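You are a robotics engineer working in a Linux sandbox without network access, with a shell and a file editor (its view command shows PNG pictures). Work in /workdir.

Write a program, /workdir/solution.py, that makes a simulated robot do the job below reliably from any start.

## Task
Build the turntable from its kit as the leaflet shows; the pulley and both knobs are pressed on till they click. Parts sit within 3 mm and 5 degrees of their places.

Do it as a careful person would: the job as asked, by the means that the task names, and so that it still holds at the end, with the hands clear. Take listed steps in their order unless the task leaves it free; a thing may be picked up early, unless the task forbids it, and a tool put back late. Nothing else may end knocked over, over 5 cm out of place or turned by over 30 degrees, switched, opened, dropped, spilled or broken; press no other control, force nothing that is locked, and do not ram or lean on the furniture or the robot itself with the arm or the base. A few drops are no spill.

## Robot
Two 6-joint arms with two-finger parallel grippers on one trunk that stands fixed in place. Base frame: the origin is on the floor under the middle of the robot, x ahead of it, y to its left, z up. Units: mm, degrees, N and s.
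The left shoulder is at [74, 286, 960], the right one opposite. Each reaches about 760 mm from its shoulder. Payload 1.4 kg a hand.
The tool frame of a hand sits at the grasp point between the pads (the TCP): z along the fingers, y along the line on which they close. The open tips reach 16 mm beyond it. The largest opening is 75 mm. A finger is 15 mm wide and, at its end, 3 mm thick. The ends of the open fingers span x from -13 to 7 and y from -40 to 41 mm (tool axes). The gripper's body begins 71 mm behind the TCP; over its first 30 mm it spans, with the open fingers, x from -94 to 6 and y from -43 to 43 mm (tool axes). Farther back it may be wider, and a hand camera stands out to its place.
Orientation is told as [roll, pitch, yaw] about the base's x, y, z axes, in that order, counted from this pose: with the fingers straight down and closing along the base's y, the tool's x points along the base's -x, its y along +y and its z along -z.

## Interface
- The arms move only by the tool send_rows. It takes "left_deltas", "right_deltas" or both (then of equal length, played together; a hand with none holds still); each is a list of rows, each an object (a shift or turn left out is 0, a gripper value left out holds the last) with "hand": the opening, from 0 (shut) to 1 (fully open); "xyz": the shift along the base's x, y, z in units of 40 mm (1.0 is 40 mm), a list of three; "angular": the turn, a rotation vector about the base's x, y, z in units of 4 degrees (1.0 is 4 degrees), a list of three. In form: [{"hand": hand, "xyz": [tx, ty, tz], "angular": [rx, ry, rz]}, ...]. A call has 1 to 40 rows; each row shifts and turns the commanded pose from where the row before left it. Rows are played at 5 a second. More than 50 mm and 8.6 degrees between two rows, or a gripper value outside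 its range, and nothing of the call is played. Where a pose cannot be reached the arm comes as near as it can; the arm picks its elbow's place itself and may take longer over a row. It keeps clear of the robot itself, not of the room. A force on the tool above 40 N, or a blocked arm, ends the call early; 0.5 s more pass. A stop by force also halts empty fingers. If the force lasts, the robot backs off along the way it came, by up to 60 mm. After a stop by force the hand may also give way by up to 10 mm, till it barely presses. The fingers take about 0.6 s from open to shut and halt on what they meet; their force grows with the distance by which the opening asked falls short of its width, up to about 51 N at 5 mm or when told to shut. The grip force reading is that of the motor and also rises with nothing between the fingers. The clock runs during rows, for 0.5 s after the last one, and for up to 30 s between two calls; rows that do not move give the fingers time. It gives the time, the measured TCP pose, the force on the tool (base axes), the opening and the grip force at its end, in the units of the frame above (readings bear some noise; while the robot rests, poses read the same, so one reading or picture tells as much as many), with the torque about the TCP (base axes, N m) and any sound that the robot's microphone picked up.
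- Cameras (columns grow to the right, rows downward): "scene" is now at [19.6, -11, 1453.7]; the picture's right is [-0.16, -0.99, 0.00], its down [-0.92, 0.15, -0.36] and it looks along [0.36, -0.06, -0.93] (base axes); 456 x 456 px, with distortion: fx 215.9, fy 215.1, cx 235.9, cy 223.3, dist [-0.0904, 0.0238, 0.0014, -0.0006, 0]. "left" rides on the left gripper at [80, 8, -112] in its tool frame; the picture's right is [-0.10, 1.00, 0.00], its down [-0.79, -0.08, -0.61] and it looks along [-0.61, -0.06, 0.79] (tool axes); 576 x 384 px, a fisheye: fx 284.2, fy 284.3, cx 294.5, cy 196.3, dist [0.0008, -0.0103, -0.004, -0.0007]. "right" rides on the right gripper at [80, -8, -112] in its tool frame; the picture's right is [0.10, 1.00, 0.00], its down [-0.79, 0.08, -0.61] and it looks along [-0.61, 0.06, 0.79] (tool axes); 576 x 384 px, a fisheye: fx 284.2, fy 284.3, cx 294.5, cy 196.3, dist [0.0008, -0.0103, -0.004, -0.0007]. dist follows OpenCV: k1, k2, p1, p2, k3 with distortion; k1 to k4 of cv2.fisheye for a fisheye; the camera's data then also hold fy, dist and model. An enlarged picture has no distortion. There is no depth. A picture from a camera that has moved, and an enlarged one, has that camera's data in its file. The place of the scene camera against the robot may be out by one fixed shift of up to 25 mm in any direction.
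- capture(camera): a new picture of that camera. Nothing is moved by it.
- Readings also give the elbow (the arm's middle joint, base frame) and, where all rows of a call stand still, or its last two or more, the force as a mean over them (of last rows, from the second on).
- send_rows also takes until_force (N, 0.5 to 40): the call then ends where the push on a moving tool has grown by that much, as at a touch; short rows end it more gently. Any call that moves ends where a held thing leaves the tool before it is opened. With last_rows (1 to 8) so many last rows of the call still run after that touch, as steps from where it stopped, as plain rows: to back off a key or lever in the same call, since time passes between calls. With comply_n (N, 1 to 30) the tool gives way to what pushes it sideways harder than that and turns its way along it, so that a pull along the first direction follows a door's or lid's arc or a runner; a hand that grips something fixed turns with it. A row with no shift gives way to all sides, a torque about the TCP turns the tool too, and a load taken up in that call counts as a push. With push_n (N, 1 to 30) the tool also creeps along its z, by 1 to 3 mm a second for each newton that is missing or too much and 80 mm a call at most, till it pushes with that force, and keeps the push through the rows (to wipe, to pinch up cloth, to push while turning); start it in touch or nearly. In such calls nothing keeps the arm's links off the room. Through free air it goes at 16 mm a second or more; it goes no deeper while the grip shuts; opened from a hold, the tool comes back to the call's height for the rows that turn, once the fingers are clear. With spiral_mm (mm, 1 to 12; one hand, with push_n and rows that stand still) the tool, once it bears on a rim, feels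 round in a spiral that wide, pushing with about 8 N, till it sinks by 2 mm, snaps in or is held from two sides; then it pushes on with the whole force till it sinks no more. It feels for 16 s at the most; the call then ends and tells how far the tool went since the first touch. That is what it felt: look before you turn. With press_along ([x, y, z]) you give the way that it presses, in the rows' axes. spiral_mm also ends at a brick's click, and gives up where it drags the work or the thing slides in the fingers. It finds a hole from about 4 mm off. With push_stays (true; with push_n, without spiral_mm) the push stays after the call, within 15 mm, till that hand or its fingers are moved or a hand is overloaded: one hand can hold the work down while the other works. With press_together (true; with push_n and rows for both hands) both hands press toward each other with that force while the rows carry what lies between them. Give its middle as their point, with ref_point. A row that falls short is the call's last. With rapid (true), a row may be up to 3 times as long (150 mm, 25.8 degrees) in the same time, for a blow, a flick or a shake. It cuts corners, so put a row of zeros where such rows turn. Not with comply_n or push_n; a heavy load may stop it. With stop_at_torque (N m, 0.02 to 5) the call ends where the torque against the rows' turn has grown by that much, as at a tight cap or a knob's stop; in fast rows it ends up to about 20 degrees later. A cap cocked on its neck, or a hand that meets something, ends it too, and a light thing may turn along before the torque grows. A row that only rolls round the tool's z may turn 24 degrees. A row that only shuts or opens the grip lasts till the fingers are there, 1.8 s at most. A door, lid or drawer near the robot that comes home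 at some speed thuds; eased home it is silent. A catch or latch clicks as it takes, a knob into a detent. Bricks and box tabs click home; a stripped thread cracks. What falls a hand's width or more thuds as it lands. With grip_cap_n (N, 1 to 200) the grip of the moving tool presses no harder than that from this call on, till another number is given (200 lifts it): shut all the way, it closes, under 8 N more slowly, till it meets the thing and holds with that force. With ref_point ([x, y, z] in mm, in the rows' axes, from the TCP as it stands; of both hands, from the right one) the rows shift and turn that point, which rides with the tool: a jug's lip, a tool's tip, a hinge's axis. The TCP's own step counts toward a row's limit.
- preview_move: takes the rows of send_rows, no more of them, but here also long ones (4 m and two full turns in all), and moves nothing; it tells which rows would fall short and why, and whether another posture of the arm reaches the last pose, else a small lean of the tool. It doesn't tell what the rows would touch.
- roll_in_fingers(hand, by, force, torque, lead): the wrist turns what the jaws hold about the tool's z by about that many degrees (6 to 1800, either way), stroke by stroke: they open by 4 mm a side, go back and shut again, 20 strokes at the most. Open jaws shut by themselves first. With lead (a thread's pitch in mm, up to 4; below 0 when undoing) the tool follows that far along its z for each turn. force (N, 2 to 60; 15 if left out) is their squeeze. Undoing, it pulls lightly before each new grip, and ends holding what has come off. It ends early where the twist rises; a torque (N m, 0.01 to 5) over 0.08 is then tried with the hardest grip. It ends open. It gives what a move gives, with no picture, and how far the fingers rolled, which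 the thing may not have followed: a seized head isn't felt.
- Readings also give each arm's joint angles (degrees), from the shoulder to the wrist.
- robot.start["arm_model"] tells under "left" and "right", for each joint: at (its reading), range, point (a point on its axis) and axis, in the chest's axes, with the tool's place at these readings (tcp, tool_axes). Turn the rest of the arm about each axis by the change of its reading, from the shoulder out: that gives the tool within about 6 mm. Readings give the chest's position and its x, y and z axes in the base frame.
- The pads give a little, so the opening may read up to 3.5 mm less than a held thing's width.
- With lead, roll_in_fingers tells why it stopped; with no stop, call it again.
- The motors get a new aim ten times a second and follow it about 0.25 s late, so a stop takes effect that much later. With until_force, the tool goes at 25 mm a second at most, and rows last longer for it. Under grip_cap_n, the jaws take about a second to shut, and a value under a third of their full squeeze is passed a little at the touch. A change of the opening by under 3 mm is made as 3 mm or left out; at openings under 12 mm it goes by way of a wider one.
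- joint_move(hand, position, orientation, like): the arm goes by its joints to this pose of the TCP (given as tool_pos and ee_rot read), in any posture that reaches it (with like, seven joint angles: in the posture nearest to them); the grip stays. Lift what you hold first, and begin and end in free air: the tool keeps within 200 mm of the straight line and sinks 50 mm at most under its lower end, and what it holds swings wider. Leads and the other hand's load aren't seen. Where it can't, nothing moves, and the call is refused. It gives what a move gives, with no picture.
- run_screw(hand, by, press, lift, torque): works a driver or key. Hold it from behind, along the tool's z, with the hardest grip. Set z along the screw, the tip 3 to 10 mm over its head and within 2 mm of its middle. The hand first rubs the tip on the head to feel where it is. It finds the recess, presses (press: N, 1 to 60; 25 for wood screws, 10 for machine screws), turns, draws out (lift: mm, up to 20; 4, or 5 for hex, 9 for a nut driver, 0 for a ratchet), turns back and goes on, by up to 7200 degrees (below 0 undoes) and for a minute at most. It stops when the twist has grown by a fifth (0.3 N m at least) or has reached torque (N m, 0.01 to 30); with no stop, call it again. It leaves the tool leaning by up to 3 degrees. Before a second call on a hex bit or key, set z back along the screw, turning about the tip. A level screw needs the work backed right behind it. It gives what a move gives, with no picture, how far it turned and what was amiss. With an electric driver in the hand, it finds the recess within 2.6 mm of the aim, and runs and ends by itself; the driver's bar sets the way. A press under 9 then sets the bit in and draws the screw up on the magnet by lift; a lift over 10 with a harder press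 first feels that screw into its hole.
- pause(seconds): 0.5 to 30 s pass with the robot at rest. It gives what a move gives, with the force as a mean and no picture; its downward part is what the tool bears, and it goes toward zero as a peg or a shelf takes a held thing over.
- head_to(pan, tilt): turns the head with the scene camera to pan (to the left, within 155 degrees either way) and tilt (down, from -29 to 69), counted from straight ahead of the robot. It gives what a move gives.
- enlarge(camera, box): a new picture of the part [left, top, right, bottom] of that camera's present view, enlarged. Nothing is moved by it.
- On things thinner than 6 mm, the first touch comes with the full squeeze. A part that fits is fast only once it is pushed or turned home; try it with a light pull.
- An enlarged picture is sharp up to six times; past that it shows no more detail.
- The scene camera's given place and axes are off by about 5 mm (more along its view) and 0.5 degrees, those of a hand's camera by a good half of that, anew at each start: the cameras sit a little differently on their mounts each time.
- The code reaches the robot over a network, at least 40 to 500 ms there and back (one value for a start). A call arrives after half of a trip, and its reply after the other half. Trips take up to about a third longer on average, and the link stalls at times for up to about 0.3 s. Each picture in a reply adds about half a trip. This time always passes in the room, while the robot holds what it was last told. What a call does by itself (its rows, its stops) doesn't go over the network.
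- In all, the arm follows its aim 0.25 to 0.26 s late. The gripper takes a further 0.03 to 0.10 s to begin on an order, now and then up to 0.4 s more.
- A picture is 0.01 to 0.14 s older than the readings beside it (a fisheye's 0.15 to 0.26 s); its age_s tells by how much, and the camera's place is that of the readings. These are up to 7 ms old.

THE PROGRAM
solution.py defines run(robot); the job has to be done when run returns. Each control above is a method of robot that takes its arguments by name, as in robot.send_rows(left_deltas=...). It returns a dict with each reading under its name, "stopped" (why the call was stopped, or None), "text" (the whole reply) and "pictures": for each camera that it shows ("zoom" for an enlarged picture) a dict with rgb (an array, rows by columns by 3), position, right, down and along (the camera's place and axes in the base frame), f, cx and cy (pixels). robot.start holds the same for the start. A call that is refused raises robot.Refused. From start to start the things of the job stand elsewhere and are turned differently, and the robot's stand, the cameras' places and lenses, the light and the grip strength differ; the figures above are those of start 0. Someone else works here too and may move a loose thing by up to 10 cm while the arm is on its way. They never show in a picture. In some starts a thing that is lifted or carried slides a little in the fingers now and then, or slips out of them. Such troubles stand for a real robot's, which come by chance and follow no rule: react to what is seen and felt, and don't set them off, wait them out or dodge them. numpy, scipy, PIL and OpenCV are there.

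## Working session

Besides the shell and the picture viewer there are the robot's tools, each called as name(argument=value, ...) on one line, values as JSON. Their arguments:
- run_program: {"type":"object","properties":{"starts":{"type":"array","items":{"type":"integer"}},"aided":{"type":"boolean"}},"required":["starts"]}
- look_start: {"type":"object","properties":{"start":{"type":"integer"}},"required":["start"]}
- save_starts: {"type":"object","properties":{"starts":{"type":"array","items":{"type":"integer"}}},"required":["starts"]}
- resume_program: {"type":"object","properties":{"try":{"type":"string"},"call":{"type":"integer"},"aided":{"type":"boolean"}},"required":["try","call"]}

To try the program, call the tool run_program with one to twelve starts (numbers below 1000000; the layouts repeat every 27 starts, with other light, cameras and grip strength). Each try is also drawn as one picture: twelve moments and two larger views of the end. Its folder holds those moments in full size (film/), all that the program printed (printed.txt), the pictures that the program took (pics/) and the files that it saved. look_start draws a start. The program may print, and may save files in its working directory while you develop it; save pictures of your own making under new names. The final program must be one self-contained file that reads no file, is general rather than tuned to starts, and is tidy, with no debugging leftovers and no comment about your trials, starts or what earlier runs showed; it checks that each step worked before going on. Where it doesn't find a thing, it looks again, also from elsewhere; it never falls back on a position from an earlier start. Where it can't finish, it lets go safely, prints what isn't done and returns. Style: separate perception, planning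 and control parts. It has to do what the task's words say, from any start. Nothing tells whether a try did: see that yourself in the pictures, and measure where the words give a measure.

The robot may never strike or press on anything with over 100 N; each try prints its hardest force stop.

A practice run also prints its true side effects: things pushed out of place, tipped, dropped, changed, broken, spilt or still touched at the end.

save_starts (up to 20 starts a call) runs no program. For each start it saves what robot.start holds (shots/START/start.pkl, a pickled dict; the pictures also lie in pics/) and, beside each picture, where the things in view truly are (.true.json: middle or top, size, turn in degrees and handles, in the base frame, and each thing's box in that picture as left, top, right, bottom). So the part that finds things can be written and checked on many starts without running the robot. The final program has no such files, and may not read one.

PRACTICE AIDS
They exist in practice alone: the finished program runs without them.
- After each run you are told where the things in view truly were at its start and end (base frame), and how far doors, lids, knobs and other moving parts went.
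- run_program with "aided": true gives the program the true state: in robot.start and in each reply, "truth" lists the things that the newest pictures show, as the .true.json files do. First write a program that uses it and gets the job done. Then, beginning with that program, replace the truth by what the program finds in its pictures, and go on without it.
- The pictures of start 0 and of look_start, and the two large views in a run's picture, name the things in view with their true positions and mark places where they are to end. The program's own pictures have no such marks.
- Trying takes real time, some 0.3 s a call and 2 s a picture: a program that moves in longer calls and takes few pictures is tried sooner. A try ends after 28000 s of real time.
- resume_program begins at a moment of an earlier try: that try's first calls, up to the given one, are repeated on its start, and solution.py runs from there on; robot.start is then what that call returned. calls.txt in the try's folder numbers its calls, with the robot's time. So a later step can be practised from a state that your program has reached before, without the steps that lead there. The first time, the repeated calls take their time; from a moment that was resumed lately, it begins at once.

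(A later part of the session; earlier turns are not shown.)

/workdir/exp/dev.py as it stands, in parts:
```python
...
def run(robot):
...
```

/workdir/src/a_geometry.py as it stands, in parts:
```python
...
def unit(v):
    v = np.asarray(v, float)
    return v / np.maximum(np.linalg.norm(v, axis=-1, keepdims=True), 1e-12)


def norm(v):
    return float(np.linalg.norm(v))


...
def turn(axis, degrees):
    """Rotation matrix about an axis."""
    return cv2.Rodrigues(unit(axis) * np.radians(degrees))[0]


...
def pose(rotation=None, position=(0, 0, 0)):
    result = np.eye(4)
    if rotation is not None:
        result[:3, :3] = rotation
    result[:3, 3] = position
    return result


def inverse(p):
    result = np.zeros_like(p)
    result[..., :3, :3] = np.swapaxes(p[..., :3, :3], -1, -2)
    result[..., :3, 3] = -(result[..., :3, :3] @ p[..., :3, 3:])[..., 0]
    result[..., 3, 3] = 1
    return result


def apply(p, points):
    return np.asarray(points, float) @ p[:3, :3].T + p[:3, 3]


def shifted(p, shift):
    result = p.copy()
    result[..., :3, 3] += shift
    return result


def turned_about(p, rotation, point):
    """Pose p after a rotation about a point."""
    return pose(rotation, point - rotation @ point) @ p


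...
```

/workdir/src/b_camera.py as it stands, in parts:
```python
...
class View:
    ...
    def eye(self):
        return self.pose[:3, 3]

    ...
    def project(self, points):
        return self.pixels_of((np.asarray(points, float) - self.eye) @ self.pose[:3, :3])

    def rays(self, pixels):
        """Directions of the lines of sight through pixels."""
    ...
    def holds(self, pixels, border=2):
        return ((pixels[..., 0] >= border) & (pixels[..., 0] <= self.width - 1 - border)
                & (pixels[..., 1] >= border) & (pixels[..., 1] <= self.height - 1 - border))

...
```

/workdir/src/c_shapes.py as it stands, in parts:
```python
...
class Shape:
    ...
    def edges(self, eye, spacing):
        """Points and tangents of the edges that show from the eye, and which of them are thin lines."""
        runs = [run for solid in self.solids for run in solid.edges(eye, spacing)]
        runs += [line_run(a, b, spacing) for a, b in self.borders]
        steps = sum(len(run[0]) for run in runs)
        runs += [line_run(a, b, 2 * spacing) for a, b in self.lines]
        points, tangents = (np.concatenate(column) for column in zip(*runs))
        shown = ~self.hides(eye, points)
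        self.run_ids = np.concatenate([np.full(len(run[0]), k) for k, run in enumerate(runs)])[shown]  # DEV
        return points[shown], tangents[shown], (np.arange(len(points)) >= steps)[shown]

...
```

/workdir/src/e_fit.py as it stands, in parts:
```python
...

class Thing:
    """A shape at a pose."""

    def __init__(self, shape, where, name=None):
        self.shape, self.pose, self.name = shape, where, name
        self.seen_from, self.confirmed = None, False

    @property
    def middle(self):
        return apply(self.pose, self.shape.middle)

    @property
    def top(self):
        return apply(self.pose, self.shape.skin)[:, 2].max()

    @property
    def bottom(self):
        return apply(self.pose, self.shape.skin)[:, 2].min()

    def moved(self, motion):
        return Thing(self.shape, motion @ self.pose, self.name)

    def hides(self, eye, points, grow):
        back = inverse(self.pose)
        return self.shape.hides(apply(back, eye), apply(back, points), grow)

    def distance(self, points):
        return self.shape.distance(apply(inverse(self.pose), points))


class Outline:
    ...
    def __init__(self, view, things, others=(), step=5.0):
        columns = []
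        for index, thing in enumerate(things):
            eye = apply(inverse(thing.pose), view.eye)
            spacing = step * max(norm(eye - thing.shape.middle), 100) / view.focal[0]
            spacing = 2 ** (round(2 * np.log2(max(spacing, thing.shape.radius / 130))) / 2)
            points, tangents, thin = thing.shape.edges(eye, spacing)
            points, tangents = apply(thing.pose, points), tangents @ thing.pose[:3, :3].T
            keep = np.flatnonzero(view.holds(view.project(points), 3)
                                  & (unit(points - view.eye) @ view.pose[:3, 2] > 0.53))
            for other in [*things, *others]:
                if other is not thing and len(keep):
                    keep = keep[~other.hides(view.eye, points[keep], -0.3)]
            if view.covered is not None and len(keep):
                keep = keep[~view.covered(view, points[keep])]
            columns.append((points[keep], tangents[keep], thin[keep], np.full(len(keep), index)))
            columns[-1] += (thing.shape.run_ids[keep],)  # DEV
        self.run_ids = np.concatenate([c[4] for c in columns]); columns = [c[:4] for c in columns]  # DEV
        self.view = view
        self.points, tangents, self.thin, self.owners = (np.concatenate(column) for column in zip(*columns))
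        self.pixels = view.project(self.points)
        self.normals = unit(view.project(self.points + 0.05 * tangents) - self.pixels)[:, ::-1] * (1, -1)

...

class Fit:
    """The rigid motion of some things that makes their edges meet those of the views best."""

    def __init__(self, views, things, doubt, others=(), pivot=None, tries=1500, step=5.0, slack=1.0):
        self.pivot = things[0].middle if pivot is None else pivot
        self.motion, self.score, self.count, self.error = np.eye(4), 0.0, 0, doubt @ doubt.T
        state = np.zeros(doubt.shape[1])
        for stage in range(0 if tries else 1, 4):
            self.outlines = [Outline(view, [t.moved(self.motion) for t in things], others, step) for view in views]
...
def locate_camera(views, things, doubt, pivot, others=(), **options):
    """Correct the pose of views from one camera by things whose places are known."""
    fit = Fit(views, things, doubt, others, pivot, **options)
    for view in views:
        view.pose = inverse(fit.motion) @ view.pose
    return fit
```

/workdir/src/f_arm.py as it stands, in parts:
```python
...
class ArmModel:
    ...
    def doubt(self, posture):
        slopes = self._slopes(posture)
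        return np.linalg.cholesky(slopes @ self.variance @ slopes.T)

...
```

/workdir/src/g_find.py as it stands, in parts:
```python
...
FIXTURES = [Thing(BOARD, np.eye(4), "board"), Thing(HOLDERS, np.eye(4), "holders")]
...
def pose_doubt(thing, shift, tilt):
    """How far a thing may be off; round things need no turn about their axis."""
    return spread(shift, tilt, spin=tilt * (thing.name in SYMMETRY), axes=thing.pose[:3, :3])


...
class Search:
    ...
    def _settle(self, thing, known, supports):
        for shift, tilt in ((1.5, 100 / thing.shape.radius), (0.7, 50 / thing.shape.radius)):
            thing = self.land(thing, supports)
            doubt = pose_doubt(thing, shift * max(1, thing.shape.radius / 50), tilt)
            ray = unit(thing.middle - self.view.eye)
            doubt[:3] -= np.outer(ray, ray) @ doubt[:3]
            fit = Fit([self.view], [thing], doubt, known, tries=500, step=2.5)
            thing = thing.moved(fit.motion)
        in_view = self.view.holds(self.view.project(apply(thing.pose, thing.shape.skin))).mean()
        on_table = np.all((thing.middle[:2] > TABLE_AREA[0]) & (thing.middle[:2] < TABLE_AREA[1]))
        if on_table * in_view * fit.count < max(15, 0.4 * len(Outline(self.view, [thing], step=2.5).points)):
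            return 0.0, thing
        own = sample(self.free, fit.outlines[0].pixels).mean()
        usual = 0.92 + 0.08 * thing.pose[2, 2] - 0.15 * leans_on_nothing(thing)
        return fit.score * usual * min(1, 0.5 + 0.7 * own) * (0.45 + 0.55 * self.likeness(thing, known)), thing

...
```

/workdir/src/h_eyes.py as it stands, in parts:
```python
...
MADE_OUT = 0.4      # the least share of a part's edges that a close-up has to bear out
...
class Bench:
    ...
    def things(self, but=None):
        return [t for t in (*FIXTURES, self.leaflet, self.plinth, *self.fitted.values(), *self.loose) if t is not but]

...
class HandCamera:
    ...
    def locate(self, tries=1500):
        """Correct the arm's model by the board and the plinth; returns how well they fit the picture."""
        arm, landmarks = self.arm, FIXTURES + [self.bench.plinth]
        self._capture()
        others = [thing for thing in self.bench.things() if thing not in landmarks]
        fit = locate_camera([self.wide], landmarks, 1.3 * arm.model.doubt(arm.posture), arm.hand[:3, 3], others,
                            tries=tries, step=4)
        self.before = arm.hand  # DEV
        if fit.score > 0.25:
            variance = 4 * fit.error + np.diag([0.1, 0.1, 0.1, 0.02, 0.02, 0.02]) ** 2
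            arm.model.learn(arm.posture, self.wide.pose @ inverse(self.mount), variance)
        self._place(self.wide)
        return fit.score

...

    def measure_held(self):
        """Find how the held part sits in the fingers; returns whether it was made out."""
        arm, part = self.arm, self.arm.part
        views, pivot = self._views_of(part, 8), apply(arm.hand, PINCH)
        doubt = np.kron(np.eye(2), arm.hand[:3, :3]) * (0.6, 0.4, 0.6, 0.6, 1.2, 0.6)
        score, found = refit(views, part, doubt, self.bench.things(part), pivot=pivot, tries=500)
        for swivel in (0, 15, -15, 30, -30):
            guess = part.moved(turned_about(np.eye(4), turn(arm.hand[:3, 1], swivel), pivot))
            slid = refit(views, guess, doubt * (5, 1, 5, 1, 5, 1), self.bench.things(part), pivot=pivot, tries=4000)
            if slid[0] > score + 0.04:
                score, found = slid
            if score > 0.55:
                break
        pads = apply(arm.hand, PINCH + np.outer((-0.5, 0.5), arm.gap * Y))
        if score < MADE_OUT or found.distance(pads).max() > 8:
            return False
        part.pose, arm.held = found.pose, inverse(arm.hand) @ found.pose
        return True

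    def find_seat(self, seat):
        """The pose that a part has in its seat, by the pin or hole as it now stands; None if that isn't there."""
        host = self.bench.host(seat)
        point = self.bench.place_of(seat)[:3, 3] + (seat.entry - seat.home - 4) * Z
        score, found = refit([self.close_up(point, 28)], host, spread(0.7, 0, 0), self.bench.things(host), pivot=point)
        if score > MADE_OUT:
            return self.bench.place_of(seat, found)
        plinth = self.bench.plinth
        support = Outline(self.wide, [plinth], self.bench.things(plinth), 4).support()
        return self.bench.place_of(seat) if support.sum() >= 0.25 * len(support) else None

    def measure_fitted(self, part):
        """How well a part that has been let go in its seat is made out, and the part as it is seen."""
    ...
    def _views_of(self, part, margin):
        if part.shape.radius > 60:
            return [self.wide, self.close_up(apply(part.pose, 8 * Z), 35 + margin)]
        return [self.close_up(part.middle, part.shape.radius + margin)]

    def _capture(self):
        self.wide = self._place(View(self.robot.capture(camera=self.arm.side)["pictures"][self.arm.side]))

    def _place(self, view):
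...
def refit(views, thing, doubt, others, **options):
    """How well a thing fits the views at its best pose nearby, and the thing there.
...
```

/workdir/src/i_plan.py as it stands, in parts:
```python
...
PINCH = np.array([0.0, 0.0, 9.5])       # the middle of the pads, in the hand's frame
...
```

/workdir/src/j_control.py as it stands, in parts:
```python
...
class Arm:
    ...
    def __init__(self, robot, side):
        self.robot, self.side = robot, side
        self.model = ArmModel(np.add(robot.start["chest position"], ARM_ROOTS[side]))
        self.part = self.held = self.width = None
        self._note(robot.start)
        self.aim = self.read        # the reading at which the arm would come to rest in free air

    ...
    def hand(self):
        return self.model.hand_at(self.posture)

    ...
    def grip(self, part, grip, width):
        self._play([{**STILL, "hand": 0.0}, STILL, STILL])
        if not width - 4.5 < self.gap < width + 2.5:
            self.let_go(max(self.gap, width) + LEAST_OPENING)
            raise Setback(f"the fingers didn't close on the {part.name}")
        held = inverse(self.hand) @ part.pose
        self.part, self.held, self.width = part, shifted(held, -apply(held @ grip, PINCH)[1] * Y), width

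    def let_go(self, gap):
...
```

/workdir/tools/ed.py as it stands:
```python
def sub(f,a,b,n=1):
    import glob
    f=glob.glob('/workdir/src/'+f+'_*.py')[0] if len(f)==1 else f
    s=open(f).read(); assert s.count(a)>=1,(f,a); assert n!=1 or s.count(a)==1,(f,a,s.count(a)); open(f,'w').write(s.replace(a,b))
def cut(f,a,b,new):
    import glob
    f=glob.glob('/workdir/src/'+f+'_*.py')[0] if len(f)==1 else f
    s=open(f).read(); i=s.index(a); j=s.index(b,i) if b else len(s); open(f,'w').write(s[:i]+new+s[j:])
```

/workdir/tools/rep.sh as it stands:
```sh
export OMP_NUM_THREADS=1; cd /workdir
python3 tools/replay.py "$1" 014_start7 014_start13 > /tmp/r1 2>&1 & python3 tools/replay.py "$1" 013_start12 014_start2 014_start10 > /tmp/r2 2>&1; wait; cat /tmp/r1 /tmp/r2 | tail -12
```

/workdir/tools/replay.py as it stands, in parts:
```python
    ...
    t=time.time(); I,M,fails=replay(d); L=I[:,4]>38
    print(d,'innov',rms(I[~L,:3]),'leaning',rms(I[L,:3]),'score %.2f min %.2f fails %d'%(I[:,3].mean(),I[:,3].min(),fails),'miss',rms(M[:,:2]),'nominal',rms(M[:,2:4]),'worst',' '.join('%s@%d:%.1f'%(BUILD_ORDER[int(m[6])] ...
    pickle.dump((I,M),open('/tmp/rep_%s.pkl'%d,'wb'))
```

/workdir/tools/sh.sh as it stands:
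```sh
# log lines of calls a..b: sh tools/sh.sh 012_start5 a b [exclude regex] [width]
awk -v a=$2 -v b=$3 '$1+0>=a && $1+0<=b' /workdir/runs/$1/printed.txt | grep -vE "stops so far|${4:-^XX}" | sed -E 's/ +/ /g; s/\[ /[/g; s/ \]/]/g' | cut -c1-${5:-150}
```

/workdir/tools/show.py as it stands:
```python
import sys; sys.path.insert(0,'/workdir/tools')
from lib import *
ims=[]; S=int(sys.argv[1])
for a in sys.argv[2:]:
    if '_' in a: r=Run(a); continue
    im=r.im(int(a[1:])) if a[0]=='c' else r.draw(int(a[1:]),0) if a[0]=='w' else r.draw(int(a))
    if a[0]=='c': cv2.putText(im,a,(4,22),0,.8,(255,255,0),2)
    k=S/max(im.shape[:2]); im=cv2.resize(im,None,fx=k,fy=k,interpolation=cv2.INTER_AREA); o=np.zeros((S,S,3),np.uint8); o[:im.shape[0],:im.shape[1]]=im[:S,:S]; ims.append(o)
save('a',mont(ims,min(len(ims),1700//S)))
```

```bash
cd /workdir; cat > /tmp/e.py <<'EOF'
exec(open('tools/ed.py').read())
sub('c','''        self.run_ids = np.concatenate([np.full(len(run[0]), k) for k, run in enumerate(runs)])[shown]  # DEV
''','')
cut('e','            keep = np.flatnonzero(view.holds(view.project(points), 3)','            for other in [*things, *others]:','''            pixels, rays = view.project(points), unit(points - view.eye)
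            keep = np.flatnonzero(view.holds(pixels, 3) & (rays @ view.pose[:3, 2] > 0.53) & ~(thin & (rays[:, 2] > -OPT['graze'])))
            if OPT['thin'] and thing.shape.radius > 150: keep = keep[np.unique(np.floor(pixels[keep] / (OPT['thin'] * step)) @ (1, 1e4), return_index=True)[1]]
''')
cut('e','            columns.append((points[keep], tangents[keep], thin[keep], np.full(len(keep), index)))','        self.pixels = view.project(self.points)','''            columns.append((points[keep], tangents[keep], thin[keep]))
        self.view = view
        self.points, tangents, self.thin = (np.concatenate(column) for column in zip(*columns))
''')
sub('e','for index, thing in enumerate(things):','for thing in things:')
sub('e','class Thing:','OPT=dict(graze=0,thin=0,fitted=0,var=4,retry=0,anchor=0)  # DEV\nclass Thing:')
cut('h','        arm, landmarks = self.arm, FIXTURES + [self.bench.plinth]','        self.before = arm.hand','''        arm, bench = self.arm, self.bench
        landmarks = [*FIXTURES, bench.plinth, *(part for part in bench.fitted.values() if part.name != "tone arm" and OPT['fitted'])]
        self._capture()
        others = [thing for thing in bench.things() if thing not in landmarks]
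        for boldness, effort in ((1.3, tries), (4, 12000)):
            fit = locate_camera([self._place(self.wide)], landmarks, boldness * arm.model.doubt(arm.posture),
                                arm.hand[:3, 3], others, tries=effort, step=4)
            if fit.score > 0.36 * OPT['retry']:
                break
''')
sub('h','variance = 4 * fit.error',"variance = OPT['var'] * fit.error")
EOF
python3 /tmp/e.py; grep -n owners src/* | head -3; for o in "graze=0.25,thin=0.7" "graze=0.25,thin=0.7,fitted=1" "graze=0.25,thin=0.7,fitted=1,var=20,retry=1"; do echo $o; sh tools/rep.sh "OPT.update($o)"; done
```

```text
graze=0.25,thin=0.7
014_start7 innov [1.48 1.16 1.14] leaning [1.35 1.11 0.98] score 0.55 min 0.20 fails 504 miss [1.69 0.72] nominal [1.44 0.79] worst tone k@37:4.2 idler@56:-3.6 volume@41:2.4 70s
014_start13 innov [1.16 0.88 0.73] leaning [2.58 1.11 0.76] score 0.59 min 0.44 fails 0 miss [0.84 0.39] nominal [0.78 0.35] worst motor@48:1.8 spindl@71:1.3 motor@47:1.3 37s
013_start12 innov [0.77 0.79 0.76] leaning [1.28 1.38 0.73] score 0.60 min 0.37 fails 0 miss [0.94 0.56] nominal [0.94 0.48] worst idler@46:-2.5 platte@24:-1.3 idler@45:-1.3 41s
014_start2 innov [0.83 0.86 0.46] leaning [0.99 0.85 0.89] score 0.61 min 0.45 fails 0 miss [2.34 0.55] nominal [1.23 0.7 ] worst volume@60:8.1 ring@30:1.9 spindl@26:1.3 40s
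014_start10 innov [0.76 0.67 0.59] leaning [0.75 0.95 0.78] score 0.64 min 0.49 fails 0 miss [1.52 0.31] nominal [1.83 0.39] worst pulley@49:-4.6 pulley@50:-1.9 spindl@25:1.8 36s
graze=0.25,thin=0.7,fitted=1
014_start7 innov [1.51 1.2  0.98] leaning [1.31 1.17 1.11] score 0.52 min 0.26 fails 508 miss [1.31 0.49] nominal [1.21 0.63] worst idler@44:3.1 volume@41:2.2 spindl@30:1.8 81s
014_start13 innov [1.17 0.91 0.75] leaning [2.59 1.1  0.68] score 0.58 min 0.45 fails 0 miss [0.62 0.41] nominal [0.74 0.52] worst rest@0:1.1 mat@29:1.0 bearin@4:1.0 45s
013_start12 innov [0.87 0.77 0.68] leaning [1.18 1.3  0.6 ] score 0.58 min 0.27 fails 1 miss [0.89 0.51] nominal [1.04 0.55] worst tone k@46:1.7 pillar@35:1.3 rest@0:1.3 49s
014_start2 innov [0.81 0.86 0.47] leaning [1.01 0.86 0.87] score 0.59 min 0.46 fails 0 miss [2.29 0.59] nominal [1.32 0.56] worst volume@60:8.0 spindl@26:1.6 tone a@24:-1.4 46s
014_start10 innov [0.76 0.64 0.65] leaning [0.74 0.9  0.73] score 0.63 min 0.47 fails 0 miss [1.23 0.42] nominal [1.61 0.54] worst pulley@49:-3.7 spindl@25:1.6 pillar@59:1.2 46s
graze=0.25,thin=0.7,fitted=1,var=20,retry=1
014_start7 innov [1.33 1.06 0.84] leaning [1.56 1.2  1.06] score 0.54 min 0.38 fails 500 miss [1.27 0.44] nominal [1.05 0.52] worst volume@41:4.0 spindl@30:1.7 rest@9:1.5 90s
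014_start13 innov [1.13 0.88 0.69] leaning [2.57 1.1  0.64] score 0.58 min 0.45 fails 0 miss [0.57 0.4 ] nominal [0.71 0.52] worst rest@0:1.1 mat@29:1.0 motor@48:0.9 42s
013_start12 innov [0.91 0.95 0.64] leaning [1.25 1.34 0.57] score 0.58 min 0.42 fails 0 miss [1.04 0.54] nominal [1.03 0.55] worst idler@46:-2.3 tone k@46:1.7 pillar@35:1.3 57s
014_start2 innov [0.78 0.85 0.45] leaning [0.96 0.85 0.8 ] score 0.59 min 0.47 fails 0 miss [2.16 0.57] nominal [1.3  0.55] worst volume@60:7.5 spindl@26:1.5 tone a@24:-1.4 55s
014_start10 innov [0.74 0.63 0.61] leaning [0.71 0.88 0.66] score 0.63 min 0.47 fails 0 miss [1.23 0.42] nominal [1.6  0.54] worst pulley@49:-3.8 spindl@25:1.6 motor@40:1.2 38s
```

```bash
cd /workdir; cat > /tmp/e.py <<'EOF'
exec(open('tools/ed.py').read())
cut('h','    def measure_held(self):','    def find_seat(self, seat):','''    def measure_held(self):
        """Find how the held part sits in the fingers; returns whether it was made out."""
        arm, part = self.arm, self.arm.part
        views = self._views_of(part, 8)
        score, found = self._fit_held(views, 0, 1)
        for swivel in (0, 15, -15, 30, -30):
            slid = self._fit_held(views, swivel, 5)
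            if slid[0] > score + 0.04:
                score, found = slid
            if score > 0.55:
                break
        self.score = score  # DEV
        if score > MADE_OUT:
            part.pose, arm.held = found.pose, inverse(arm.hand) @ found.pose
        return score > MADE_OUT

    def _fit_held(self, views, swivel, looseness):
        """Depth is hard to see, so a slide along the line of sight counts only as far as one across it shows."""
        arm, part = self.arm, self.arm.part
        pivot, others = apply(arm.hand, PINCH), self.bench.things(part)
        doubt = np.kron(np.eye(2), arm.hand[:3, :3]) * (0.6, 0.4, 0.6, 0.6, 1.2, 0.6)
        guess = part.moved(turned_about(np.eye(4), turn(arm.hand[:3, 1], swivel), pivot))
        score, found = refit(views, guess, doubt * ((looseness, 1) * 3), others, pivot=pivot, tries=800 * looseness)
        slide, ray = apply(found.pose @ inverse(arm.gripped), PINCH) - pivot, unit(pivot - self.wide.eye)
        limit = OPT['anchor'] + OPT['share'] * norm(np.cross(slide, ray))
        excess = (slide @ ray - np.clip(slide @ ray, -limit, limit)) * ray
        if excess.any():
            score, found = refit(views, found.moved(pose(None, -excess)), across(doubt, ray), others, pivot=pivot, tries=500)
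        return score, found

''')
sub('e','class Fit:','''def across(doubt, ray):
    """The doubt without any shift along the ray."""
    return np.vstack([doubt[:3] - np.outer(ray, ray) @ doubt[:3], doubt[3:]])


class Fit:''')
cut('g','            doubt = pose_doubt(thing, shift * max(1, thing.shape.radius / 50), tilt)','            fit = Fit([self.view], [thing], doubt, known, tries=500','''            doubt = pose_doubt(thing, shift * max(1, thing.shape.radius / 50), tilt)
            doubt = across(doubt, unit(thing.middle - self.view.eye))
''')
sub('j','self.part = self.held = self.width = None','''self.part = self.width = None
        self.held = self.gripped = None     # the part's pose in the hand: now, and when it was gripped''')
sub('j','''        self.part, self.held, self.width = part, shifted(held, -apply(held @ grip, PINCH)[1] * Y), width
''','''        self.held = self.gripped = shifted(held, -apply(held @ grip, PINCH)[1] * Y)
        self.part, self.width = part, width
''')
sub('e','OPT=dict(graze=0,thin=0,fitted=0,var=4,retry=0,anchor=0)','OPT=dict(graze=0.25,thin=0.7,fitted=1,var=20,retry=1,anchor=0.5,share=1)')
EOF
python3 /tmp/e.py; sed -i "s/print(d,'innov',rms(I\[~L,:3\]),'leaning',rms(I\[L,:3\]),/print(d,'innov %.2f %.2f'%(norm(rms(I[~L,:3])),norm(rms(I[L,:3]))),/" tools/replay.py; for o in "anchor=0,share=0" "anchor=0.5,share=1" ; do echo $o; sh tools/rep.sh "OPT.update($o)"; done
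```

```text
anchor=0,share=0
014_start7 innov 1.89 2.24 score 0.54 min 0.38 fails 700 miss [1.06 0.42] nominal [0.95 0.52] worst volume@41:3.1 tone a@20:2.1 idler@56:-1.2 100s
014_start13 innov 1.59 2.87 score 0.58 min 0.45 fails 0 miss [3.13 0.71] nominal [3.13 0.79] worst bearin@5:11.9 motor@48:-1.3 tone a@15:-1.0 43s
013_start12 innov 1.46 1.92 score 0.58 min 0.42 fails 0 miss [0.86 0.55] nominal [0.79 0.57] worst idler@46:-2.1 rest@0:1.3 idler@44:-1.1 53s
014_start2 innov 1.24 1.51 score 0.59 min 0.47 fails 0 miss [1.39 0.88] nominal [0.9  0.95] worst volume@60:4.3 pillar@45:1.8 tone a@24:-1.6 50s
014_start10 innov 1.15 1.31 score 0.63 min 0.47 fails 0 miss [0.95 0.49] nominal [0.99 0.55] worst volume@35:2.0 pulley@49:1.9 weight@22:-1.3 45s
anchor=0.5,share=1
014_start7 innov 1.89 2.24 score 0.54 min 0.38 fails 800 miss [1.26 0.43] nominal [1.01 0.52] worst volume@41:4.0 tone a@20:1.6 rest@9:1.5 88s
014_start13 innov 1.59 2.87 score 0.58 min 0.45 fails 0 miss [0.54 0.4 ] nominal [0.69 0.54] worst rest@0:1.1 mat@29:1.0 bearin@5:-0.7 38s
013_start12 innov 1.46 1.92 score 0.58 min 0.42 fails 0 miss [1.04 0.54] nominal [0.96 0.55] worst idler@46:-2.3 tone k@46:1.7 tone k@45:-1.3 44s
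014_start2 innov 1.24 1.51 score 0.59 min 0.47 fails 0 miss [1.77 0.57] nominal [0.98 0.55] worst volume@60:6.1 tone a@24:-1.4 pillar@45:1.3 44s
014_start10 innov 1.15 1.31 score 0.63 min 0.47 fails 0 miss [0.85 0.46] nominal [0.99 0.55] worst pulley@49:-1.8 spindl@25:1.5 volume@35:1.4 41s
```

```bash
cd /workdir; python3 - <<'EOF'
import pickle,numpy as np
np.set_printoptions(precision=1,suppress=True)
for d in('014_start7','014_start2'):
    I,M=pickle.load(open('/tmp/rep_%s.pkl'%d,'rb')); print(M[np.abs(M[:,0])>2])
EOF
sh tools/sh.sh 014_start13 44 75 " loc |survey|kinds|track|lower" 110; sh tools/sh.sh 014_start2 385 480 " loc |survey|kinds" 110 | awk '!/held/ || n++%2==0'; sh tools/sh.sh 014_start7 595 650 " loc |survey|kinds|lower|press" 110
```

```text
[[  4.    0.1   2.3   0.4  41.1 774.    5. ]]
[[  6.1   0.3   1.6   0.   61.  772.    5. ]]
 46 117 grip 29.3 53.5 [0.1 -0.1 37.2] ax[0.1 0.1]
 49 119 held #21 0.80,0.80/272 [-1. -0. 37.6] ax[0.2 -0.7] at [-181. 102.9 21.7] t0.8
 49 119 next [14.2 23.3 22.] t0.0 lean 1 True 0.0s
 52 125 held #24 0.10,0.73/286 [-2.7 -0.1 42.4] ax[4.6 -0.4] at [15.9 23. 44.6] t4.2
 52 125 next [14.2 23.3 22.] t0.0 lean 5 True 0.0s
 55 128 held #27 0.84,0.84/286 [-2.6 0. 41.9] ax[4.9 -0.4] at [13.6 25.8 51.9] t0.7
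 56 128 seat #29 0.85/27 [14.3 23. 22.] [0.1 -0.3]
 59 132 held #31 0.89,0.89/285 [-2.6 0.1 42.1] ax[4.8 -0.6] at [14.6 23.8 44.5] t0.1
 62 134 held #34 0.90,0.90/286 [-2.6 0.1 42.] ax[4.8 -0.6] at [14.3 23.9 42.9] t0.2
 62 134 lined [0. 0.9 0.4] [0.1 0.2 -0.1] 2
 65 138 held #37 0.91,0.91/285 [-2.6 0. 42.1] ax[4.8 -0.5] at [14.7 24. 34.6] t0.0
 70 145 held #40 0.86,0.86/285 [-2.8 -0. 42.] ax[5.1 -0.4] at [15.1 23.8 22.3] t0.3
 75 151 check bearing True #43 0.87/300 [0.5 0.3 -0.7] 1.0
 75 151 leg motor right [23. -0. 28.8] ax[-50. 0.] lean 39 cost 8.0 b 0 0.1s
 385 622 track True #678 0.56,0.42/207 [-174.1 -332.2 12.] t90.0 free [-174.3 -332.4 5.9] t89.6
 385 622 inspect True #594 0.32,0.56,0.35,0.35,0.34,0.34,0.23,0.25,0.35,0.35,0.26,0.40,0.07,0.07,0.06,0.07,0.1
 385 622 leg knob right [9.5 -0. 15.] ax[-60. 0.] lean 30 cost 4.9 b 0 0.1s
 388 630 track True #681 0.49,0.45/288 [-174.1 -332.3 12.] t89.7 free [-174. -332.4 13.5] t89.7
 391 633 track True #684 0.48,0.45/290 [-174.1 -332.3 12.] t89.9 free [-174.1 -332.4 13.3] t89.9
 394 636 track True #687 0.47,0.44/288 [-174.2 -332.4 12.] t89.8 free [-174.1 -332.5 13.1] t89.7
 397 638 track True #690 0.47,0.46/288 [-174.1 -332.4 12.] t89.7 free [-174.1 -332.5 13.1] t89.6
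 398 641 grip 22.8 51.4 [9.7 -0. 14.1] ax[-60. 0.]
 401 643 held #693 0.46,0.52,0.58/369 [11.5 -0.4 8.7] ax[-61. -0.2] at [-173.1 -332.8 42.] t90.9
 401 643 next [-112. -72.1 41.7] t0.0 lean 61 True 0.0s
 404 652 next [-112. -72.1 41.7] t0.0 lean 61 True 0.0s
 407 655 held #700 0.64,0.64/326 [7.5 0.7 15.6] ax[-61. -0.2] at [-112.3 -71.9 63.8] t0.1
 408 655 seat #702 0.48/224 [-116.9 -74.4 41.7] [-4.9 -2.3]
 414 661 held #707 0.68,0.68/321 [7.4 0.7 15.8] ax[-61. -0.2] at [-119.1 -72.8 53.8] t0.1
 417 664 lined [-0.8 -0.1 -0.8] [0.1 0.1 0.1] 3
 420 667 held #713 0.65,0.65/321 [7.4 0.7 15.9] ax[-61. -0.1] at [-113.1 -71.4 52.2] t1.5
 420 667 lower to 4.8 at [3.8 3. 10.5] [1.1 -1.1 -0.2] F [-0.9 -1.2 4.] 
 423 670 lower to 4.8 at [3.9 2.5 10.4] [1.2 -1.2 -0.2] F [0.2 0.3 1.6] 
 426 673 held #719 0.61,0.61/325 [7.5 0.7 15.7] ax[-61. -0.2] at [-116.7 -74.8 52.1] t1.6
 426 673 lower to 4.8 at [4.1 2. 10.4] [1. -1.3 -0.4] F [0.7 -0.9 0.6] 
 429 677 lower to 4.8 at [4.1 2.9 10.3] [1.1 -1.2 -0.4] F [1.3 0.4 2.6] 
 432 681 held #725 0.69,0.69/327 [7.6 0.7 15.5] ax[-61. -0.2] at [-118.1 -74.2 52.] t1.5
 432 681 lower to 4.8 at [2.9 3.2 10.3] [1. -1.1 -0.2] F [-0.1 0. 2.7] 
 435 685 lower to 4.8 at [3.4 2.7 10.3] [1.2 -1.2 -0.3] F [0. 1.2 1.2] 
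 437 690 RETRY volume knob
 437 690 next [-112. -72.1 41.7] t0.0 lean 61 True 0.0s
 440 692 held #731 0.67,0.67/323 [7.5 0.7 15.7] ax[-61. -0.2] at [-113.6 -72.4 64.6] t0.4
 441 692 seat #733 0.48/223 [-117. -74.6 41.7] [-5. -2.5]
 447 697 held #738 0.66,0.66/321 [7.4 0.7 15.9] ax[-61. -0.2] at [-115.8 -74.9 55.1] t0.0
 453 702 held #744 0.68,0.68/326 [7.5 0.7 15.7] ax[-61. -0.3] at [-115.9 -75.1 55.1] t0.0
 453 702 lined [1.1 -0.5 0.6] [0. -0. 0.] 4
 456 706 lower to 4.8 at [2.7 3.1 10.5] [1.2 -1.1 -0.4] F [-1.8 -2. 3.8] 
 459 709 held #750 0.65,0.65/327 [7.6 0.7 15.5] ax[-61. -0.2] at [-116.3 -73.4 52.1] t2.0
 459 709 lower to 4.8 at [3.4 4.3 10.4] [1.5 -1.4 -0.4] F [1.9 0.7 1.9] 
 462 711 lower to 4.8 at [3.2 4.7 10.4] [1.4 -1.3 -0.3] F [0.8 0.2 0.7] 
 465 715 held #756 0.64,0.64/327 [7.6 0.7 15.5] ax[-61. -0.2] at [-116.9 -74.2 52.] t1.8
 465 715 lower to 4.8 at [3.3 5.1 10.3] [1.3 -1.2 -0.2] F [0.1 1.4 2.7] 
 468 720 lower to 4.8 at [4. 3.2 10.3] [1.1 -1. -0.2] F [0.2 -0.1 2.5] 
 471 724 held #762 0.64,0.64/327 [7.6 0.7 15.6] ax[-61. -0.2] at [-116.7 -74. 52.] t1.8
 471 724 lower to 4.8 at [4.3 3.8 10.3] [1.3 -1.2 -0.3] F [0.1 0.2 1.7] 
 473 728 RETRY volume knob
 473 728 next [-112. -72.1 41.7] t0.0 lean 61 True 0.0s
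 477 730 seat #767 0.41/229 [-109.7 -71.2 41.7] [2.3 0.9]
 480 733 held #769 0.70,0.70/320 [7.3 0.7 16.] ax[-61. -0.3] at [-109.2 -70.7 54.7] t0.0
 480 733 lined [0.4 0.5 0.2] [0. 0. 0.1] 1
 596 698 !! snap
 605 709 check knob False #718 0.11,0.11/198 [0. 0. 0.] 0.0
 605 709 leg knob right [7.5 -0. 20.1] ax[-35. 0.] lean 36 cost 4.6 b 0 0.0s
 610 726 track True #723 0.72,0.72/258 [163.4 -304.3 0.] t0.0 free [163.5 -304.3 -0.1] t0.3
 610 726 inspect True #722 0.71,0.72,0.72/258 knob [163.4 -304.3 0.] t0.0
 610 726 leg knob right [8.4 -0. 19.5] ax[-40. 0.] lean 40 cost 4.2 b 0 0.0s
 613 729 track True #726 0.64,0.53/362 [164.4 -304.2 0.7] t1.4 free [164.4 -304.2 0.7] t1.4
 616 731 track True #729 0.60,0.28/362 [165.2 -303.5 -0.8] t1.8 free [165.2 -303.5 -0.8] t1.8
 619 733 track True #732 0.57,0.22/360 [165.2 -303.5 -1.2] t1.6 free [165.2 -303.5 -1.2] t1.6
 622 734 track True #735 0.63,0.21/360 [165.5 -303.5 -1.6] t2.6 free [165.5 -303.5 -1.6] t2.6
 623 736 grip 22.8 51.5 [8. -0.1 19.6] ax[-39.1 0.6]
 626 738 held #738 0.51,0.51,0.48,0.51,0.30,0.26/269 [7.8 0.1 18.3] ax[-39.9 0.3] at [167.1 -304.5 26.6] t2.5
 626 738 next [-64.5 171.8 41.7] t0.0 lean 40 True 0.0s
 629 746 held #745 0.53,0.53,0.41,0.53,0.28,0.25/294 [7.8 0.1 18.3] ax[-39.9 0.] at [-64. 168.9 65.7] t0.9
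 630 746 seat #751 0.47/123 [-64.9 171.7 41.7] [-0.4 -0.1]
 633 749 held #753 0.51,0.51,0.37,0.51,0.24,0.24/299 [7.3 0.3 19.1] ax[-39.8 0.] at [-63.4 170.9 54.9] t0.6
 636 750 held #760 0.51,0.51,0.50,0.51,0.20,0.28/279 [7.2 0.3 19.2] ax[-39.8 0.] at [-65.5 171.6 54.1] t0.1
 636 750 lined [-0.6 -0.1 -0.4] [-0.1 0.1 0.2] 2
 639 753 held #767 0.50,0.53,0.51,0.51,0.26,0.28/276 [7.1 0.3 19.3] ax[-39.8 0.3] at [-63. 173. 48.3] t0.8
 642 755 held #774 0.53,0.53/267 [6.8 0.3 19.9] ax[-39. -0.1] at [-62.5 173.1 45.2] t2.1
 646 758 held #777 0.56,0.56/270 [7.1 0.2 19.3] ax[-39. 0.] at [-62.5 173.2 43.] t1.4
 649 762 !! snap
```

```bash
cd /workdir; cat tools/cal.py; python3 tools/show.py 560 014_start2 690 707 702 014_start7 735 774 723
```

```text
from lib import *
def raw_edges(shape,eye,spacing):
    runs=[run for solid in shape.solids for run in solid.edges(eye,spacing)]+[line_run(a,b,spacing) for a,b in shape.borders]
    n=sum(len(r[0]) for r in runs); runs+=[line_run(a,b,2*spacing) for a,b in shape.lines]
    p,t=(np.concatenate(c) for c in zip(*runs)); return p,t,np.arange(len(p))>=n
def calibrate(make,P,obs,free=None,widths=(6,5,4,3,3,2,2,1.5,1.2,1,1,1),psig=2.0,spacing=0.517,others=None):
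    """obs: list of [views,pose,doubt]"""
    free=list(P) if free is None else free; n=len(free); P=dict(P); P0=dict(P)
    states=[np.zeros(6) for _ in obs]; pose0=[o[1] for o in obs]
    for w in widths:
        sh=make(**P); pert=[make(**{**P,k:P[k]+1e-6}) for k in free]
        H=np.eye(n+6*len(obs)); g=np.zeros(len(H)); H[:n,:n]/=psig**2; g[:n]=[(P0[k]-P[k])/psig**2 for k in free]
        for i,(views,T,doubt) in enumerate(obs):
            idx=np.r_[0:n,n+6*i:n+6*i+6]; g[idx[n:]]=-states[i]
            for v in views:
                eye=apply(inverse(T),v.eye); sp=spacing*(1 if v.focal[0]>500 and norm(eye)<500 else 4)
                p,t,thin=raw_edges(sh,eye,sp); W=apply(T,p)
                k=np.flatnonzero(v.holds(v.project(W),4)&(unit(W-v.eye)@v.pose[:3,2]>0.55)); k=k[~sh.hides(eye,p[k])]
                if v.covered is not None: k=k[~v.covered(v,W[k])]
                if not len(k): continue
                o=Outline.__new__(Outline); o.view=v;o.points=W[k];o.thin=thin[k];o.pixels=v.project(W[k]);o.normals=unit(v.project(W[k]+.05*t[k]@T[:3,:3].T)-o.pixels)[:,::-1]*(1,-1)
                J=np.array([((v.project(apply(T,raw_edges(q,eye,sp)[0][k]))-o.pixels)*o.normals).sum(1)/1e-6 for q in pert]).T.reshape(len(k),n)
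                J=np.hstack([J,o.slopes(apply(T,sh.middle))@doubt])
                ww=w if sp==spacing else max(0.8,w/3)
                pl,tr=o.matches(int(3*ww+1),4); s=tr**2*np.exp(-.5*(pl/ww)**2); s/=((s.sum(1)+.2)*ww**2)[:,None]
                H[np.ix_(idx,idx)]+=J.T@(J*s.sum(1)[:,None]); g[idx]+=J.T@(s*pl).sum(1)
        d=np.linalg.solve(H,g)
        for j,k in enumerate(free): P[k]+=d[j]
        for i,o in enumerate(obs):
            states[i]=states[i]+d[n+6*i:n+6*i+6]; o[1]=twist(o[2]@states[i],apply(pose0[i],sh.middle))@pose0[i]
    sd=np.sqrt(np.diag(np.linalg.inv(H)))
    print('  '.join(f'{k}={P[k]:.2f}'+(f'(±{sd[j]:.1f})' if sd[j]>.08 else '') for j,k in enumerate(free)))
    return P
GM=np.zeros((384,576),np.uint8); cv2.fillPoly(GM,[(np.array([[292,196],[236,285],[140,365],[180,500],[590,500],[615,370],[478,196],[455,300],[455,405],[380,405],[380,370],[300,358]])/1.3).astype(np.int32)],1)
def calviews(s):
    out=[]
    for c in pickle.load(open(f'/workdir/runs/007_start{s}/cal.pkl','rb')):
        v=View(c['pic']); v.pose=c['pose']; v.covered=lambda v,p: sample(GM,v.project(p))>0
        zs=[]
        for n,z in c['zooms']: z=View(z); z.pose=v.pose; z.name=n; zs.append(z)
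        out.append([v]+zs)
    return out
def boardof(s):
    B=np.array([t for t in truth(s) if 'board' in t['name']][0]['centre'],float); B[2]=759; return B
```

View /workdir/v/a.png

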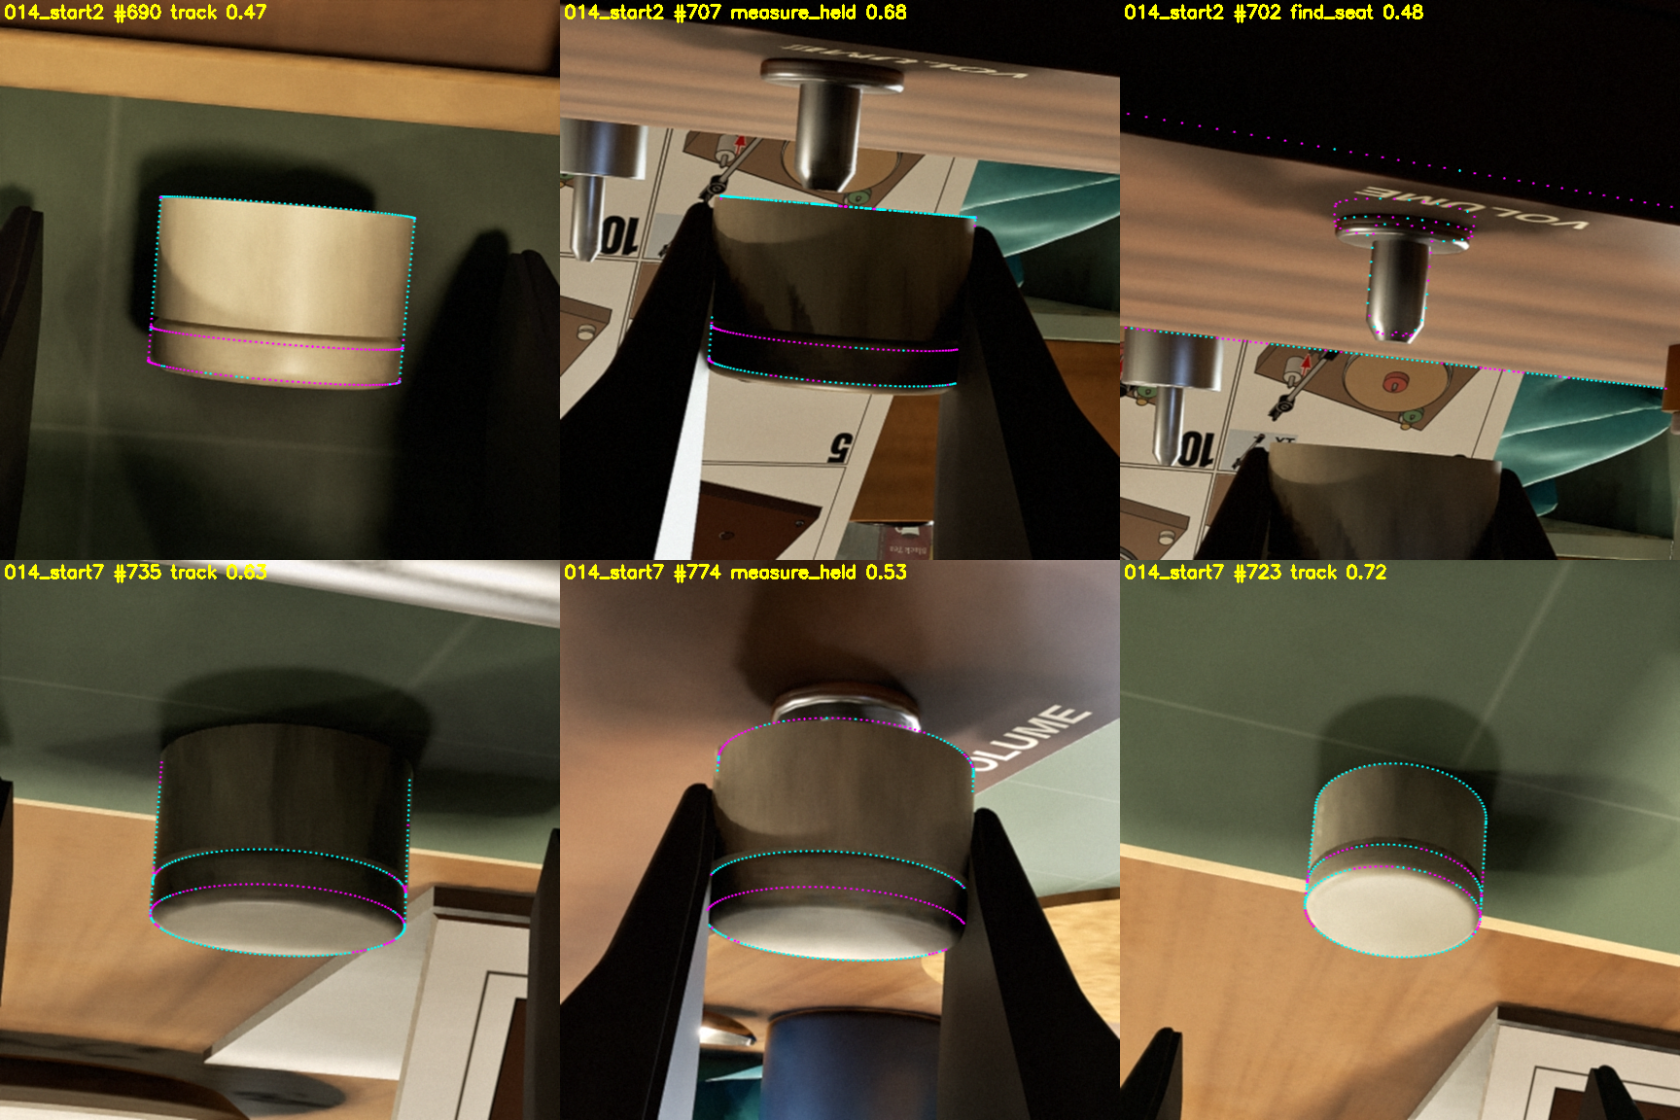

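```bash
cd /workdir; sed -n 1,176p src/c_shapes.py
```

```text
# ============================================================================
# Shapes: things are built of rods and blocks
# ============================================================================

class Solid:
    """A block, or a rod along its frame's z, with the holes that are cut into it."""

    def __init__(self, frame, half, material, radii=None, holes=(), rims=(True, True)):
        self.frame, self.half, self.material = frame, np.array(half, float), material
        self.radii, self.holes, self.rims = radii, holes, rims
        self._fixed = {}

    def local(self, points):
        return (points - self.frame[:3, 3]) @ self.frame[:3, :3]

    def crossing(self, eye, rays, grow=0.0):
        """Where rays from the eye enter and leave the solid; they miss it if they leave first."""
        origin, rays, half = self.local(eye), rays @ self.frame[:3, :3], self.half + grow
        steps = np.where(np.abs(rays) < 1e-9, 1e-9, rays)
        a, b = (-half - origin) / steps, (half - origin) / steps
        enter, leave = np.minimum(a, b), np.maximum(a, b)
        if self.radii is None:
            return enter.max(-1), leave.min(-1)
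        square = np.maximum(rays[:, 0] ** 2 + rays[:, 1] ** 2, 1e-12)
        middle = -(rays[:, :2] @ origin[:2]) / square
        spread = middle ** 2 - (origin[:2] @ origin[:2] - half[0] ** 2) / square
        spread = np.where(spread > 0, np.sqrt(np.abs(spread)), -1.0)
        return np.maximum(enter[:, 2], middle - spread), np.minimum(leave[:, 2], middle + spread)

    def first_hit(self, eye, rays, grow=0.0):
        """How far along each ray the solid is met, and whether that is inside one of its holes."""
        enter, leave = self.crossing(eye, rays, grow)
        in_hole = np.zeros(len(rays), bool)
        for hole in self.holes:
            a, b = hole.crossing(eye, rays, -grow if grow < 0 else 0.0)
            through = (a <= enter + 3 * abs(grow) + 1e-6) & (enter < b) & (a < b)
            enter = np.where(through, b, enter)
            in_hole |= through
        return np.where((enter < leave - 1e-6) & (enter > 0), enter, np.inf), in_hole

    def distance(self, points):
        """Signed distance of points from the solid."""
        p = np.abs(self.local(points))
        if self.radii is None:
            out = p - self.half
        else:
            out = np.stack([np.hypot(p[..., 0], p[..., 1]) - max(self.radii), p[..., 2] - self.half[2]], -1)
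        result = np.sqrt((np.maximum(out, 0) ** 2).sum(-1)) + np.minimum(out.max(-1), 0)
        for hole in self.holes:
            if hole.radii is not None and hole.radii[0] > 30:
                result = np.maximum(result, hole.radii[0] - np.hypot(p[..., 0], p[..., 1]))
        return result

    def edges(self, eye, spacing, is_hole=False):
        """Runs of points with their tangents: the solid's creases, and its outline from the eye."""
        if spacing not in self._fixed:
            self._fixed[spacing] = [self._placed(run) for run in self._creases(spacing)]
        runs = list(self._fixed[spacing])
        if self.radii is not None and not is_hole:
            runs += [self._placed(run) for run in self._outline(self.local(eye), spacing)]
        for hole in self.holes:
            runs += hole.edges(eye, spacing, True)
        return runs

    def _placed(self, run):
        return apply(self.frame, run[0]), run[1] @ self.frame[:3, :3].T

    def _creases(self, spacing):
        a, b, c = self.half
        ends = [k for k in (0, 1) if self.rims[k]]
        if self.radii is not None:
            return [circle_run(self.radii[k], (-c, c)[k], spacing) for k in ends]
        corners = [(-a, -b), (a, -b), (a, b), (-a, b)]
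        runs = [line_run(corners[i - 1] + ((-c, c)[k],), corners[i] + ((-c, c)[k],), spacing)
                for k in ends for i in range(4)]
        if self.material:
            runs += [line_run(corner + (-c,), corner + (c,), spacing) for corner in corners]
        return runs

    def _outline(self, eye, spacing):
        (low, high), c = self.radii, self.half[2]
        level = low + (high - low) * (eye[2] + c) / (2 * c)
        reach = np.hypot(eye[0], eye[1])
        if abs(level) >= reach:
            return []
        runs = []
        for side in (-1, 1):
            angle = np.arctan2(eye[1], eye[0]) + side * np.arccos(level / reach)
            out = np.array([np.cos(angle), np.sin(angle), 0])
            runs.append(line_run(out * low - c * Z, out * high + c * Z, spacing))
        return runs


def line_run(a, b, spacing):
    a, b = np.array(a, float), np.array(b, float)
    count = max(1, int(round(norm(b - a) / spacing)))
    return a + np.outer((np.arange(count) + 0.5) / count, b - a), np.tile(unit(b - a), (count, 1))


def circle_run(radius, height, spacing):
    angles = np.linspace(0, 2 * np.pi, max(10, int(2 * np.pi * radius / spacing)), endpoint=False)
    c, s = np.cos(angles), np.sin(angles)
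    return np.stack([radius * c, radius * s, 0 * c + height], 1), np.stack([-s, c, 0 * c], 1)


def rod(width, low, high, material, top=None, at=(0, 0), holes=(), rims=(True, True), frame=np.eye(4)):
    """An upright rod; with top, a cone that ends with that width."""
    radii = (width / 2, (width if top is None else top) / 2)
    half = (min(radii), min(radii), (high - low) / 2)
    return Solid(frame @ pose(None, (*at, (low + high) / 2)), half, material, radii, holes, rims)


def block(size, low, high, material, at=(0, 0), holes=(), rims=(True, True), frame=np.eye(4)):
    half = (size[0] / 2, size[1] / 2, (high - low) / 2)
    return Solid(frame @ pose(None, (*at, (low + high) / 2)), half, material, None, holes, rims)


def bore(width, low, high, at=(0, 0), rims=(True, True)):
    return rod(width, low, high, None, at=at, rims=rims)


TOP, BOTTOM, NEITHER = (False, True), (True, False), (False, False)


class Shape:
    """Solids, and the borders and thin bright lines that are printed on them."""

    def __init__(self, solids, borders=(), lines=()):
        self.solids, self.borders, self.lines = solids, borders, lines
        self.skin = np.concatenate([apply(s.frame, self.rim_points(s)) for s in solids])
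        self.core = np.concatenate([apply(s.frame, np.multiply(self.rim_points(s), share))
                                    for s in solids for share in (0.1, 0.7)])
        self.middle = (self.skin.min(0) + self.skin.max(0)) / 2
        self.radius = float(np.linalg.norm(self.skin - self.middle, axis=1).max())

    @cached_property
    def hull(self):
        """Points all over the shape, so close together that no pin passes between them."""
        points = np.concatenate([run[0] for solid in self.solids for run in solid.edges(900 * (X + Z), 8)])
        if self.radius > 60:
            points = np.vstack([points, lattice(self.skin.min(0)[:2], self.skin.max(0)[:2], 14).reshape(-1, 3)])
        points = points[self.distance(points) < 3]
        return points[np.unique(np.rint(points / 5), axis=0, return_index=True)[1]]

    @staticmethod
    def rim_points(solid):
        a, b, c = solid.half
        if solid.radii is None:
            return [(x, y, z) for x in (-a, a) for y in (-b, b) for z in (-c, c)]
        return np.concatenate([circle_run(r, z, np.pi * r / 8.01)[0] for r, z in zip(solid.radii, (-c, c))])

    def distance(self, points):
        return np.min([solid.distance(points) for solid in self.solids], 0)

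    def hides(self, eye, points, grow=-0.06):
        reach = np.linalg.norm(points - eye, axis=1)
        rays = (points - eye) / reach[:, None]
        along = rays @ (self.middle - eye)
        near = np.flatnonzero(norm(self.middle - eye) ** 2 - along ** 2 < (self.radius + 2) ** 2)
        hidden = np.zeros(len(points), bool)
        for solid in self.solids if len(near) else ():
            hidden[near] |= solid.first_hit(eye, rays[near], grow)[0] < reach[near]
        return hidden

    def edges(self, eye, spacing):
        """Points and tangents of the edges that show from the eye, and which of them are thin lines."""
        runs = [run for solid in self.solids for run in solid.edges(eye, spacing)]
        runs += [line_run(a, b, spacing) for a, b in self.borders]
        steps = sum(len(run[0]) for run in runs)
        runs += [line_run(a, b, 2 * spacing) for a, b in self.lines]
        points, tangents = (np.concatenate(column) for column in zip(*runs))
        shown = ~self.hides(eye, points)
        return points[shown], tangents[shown], (np.arange(len(points)) >= steps)[shown]
```

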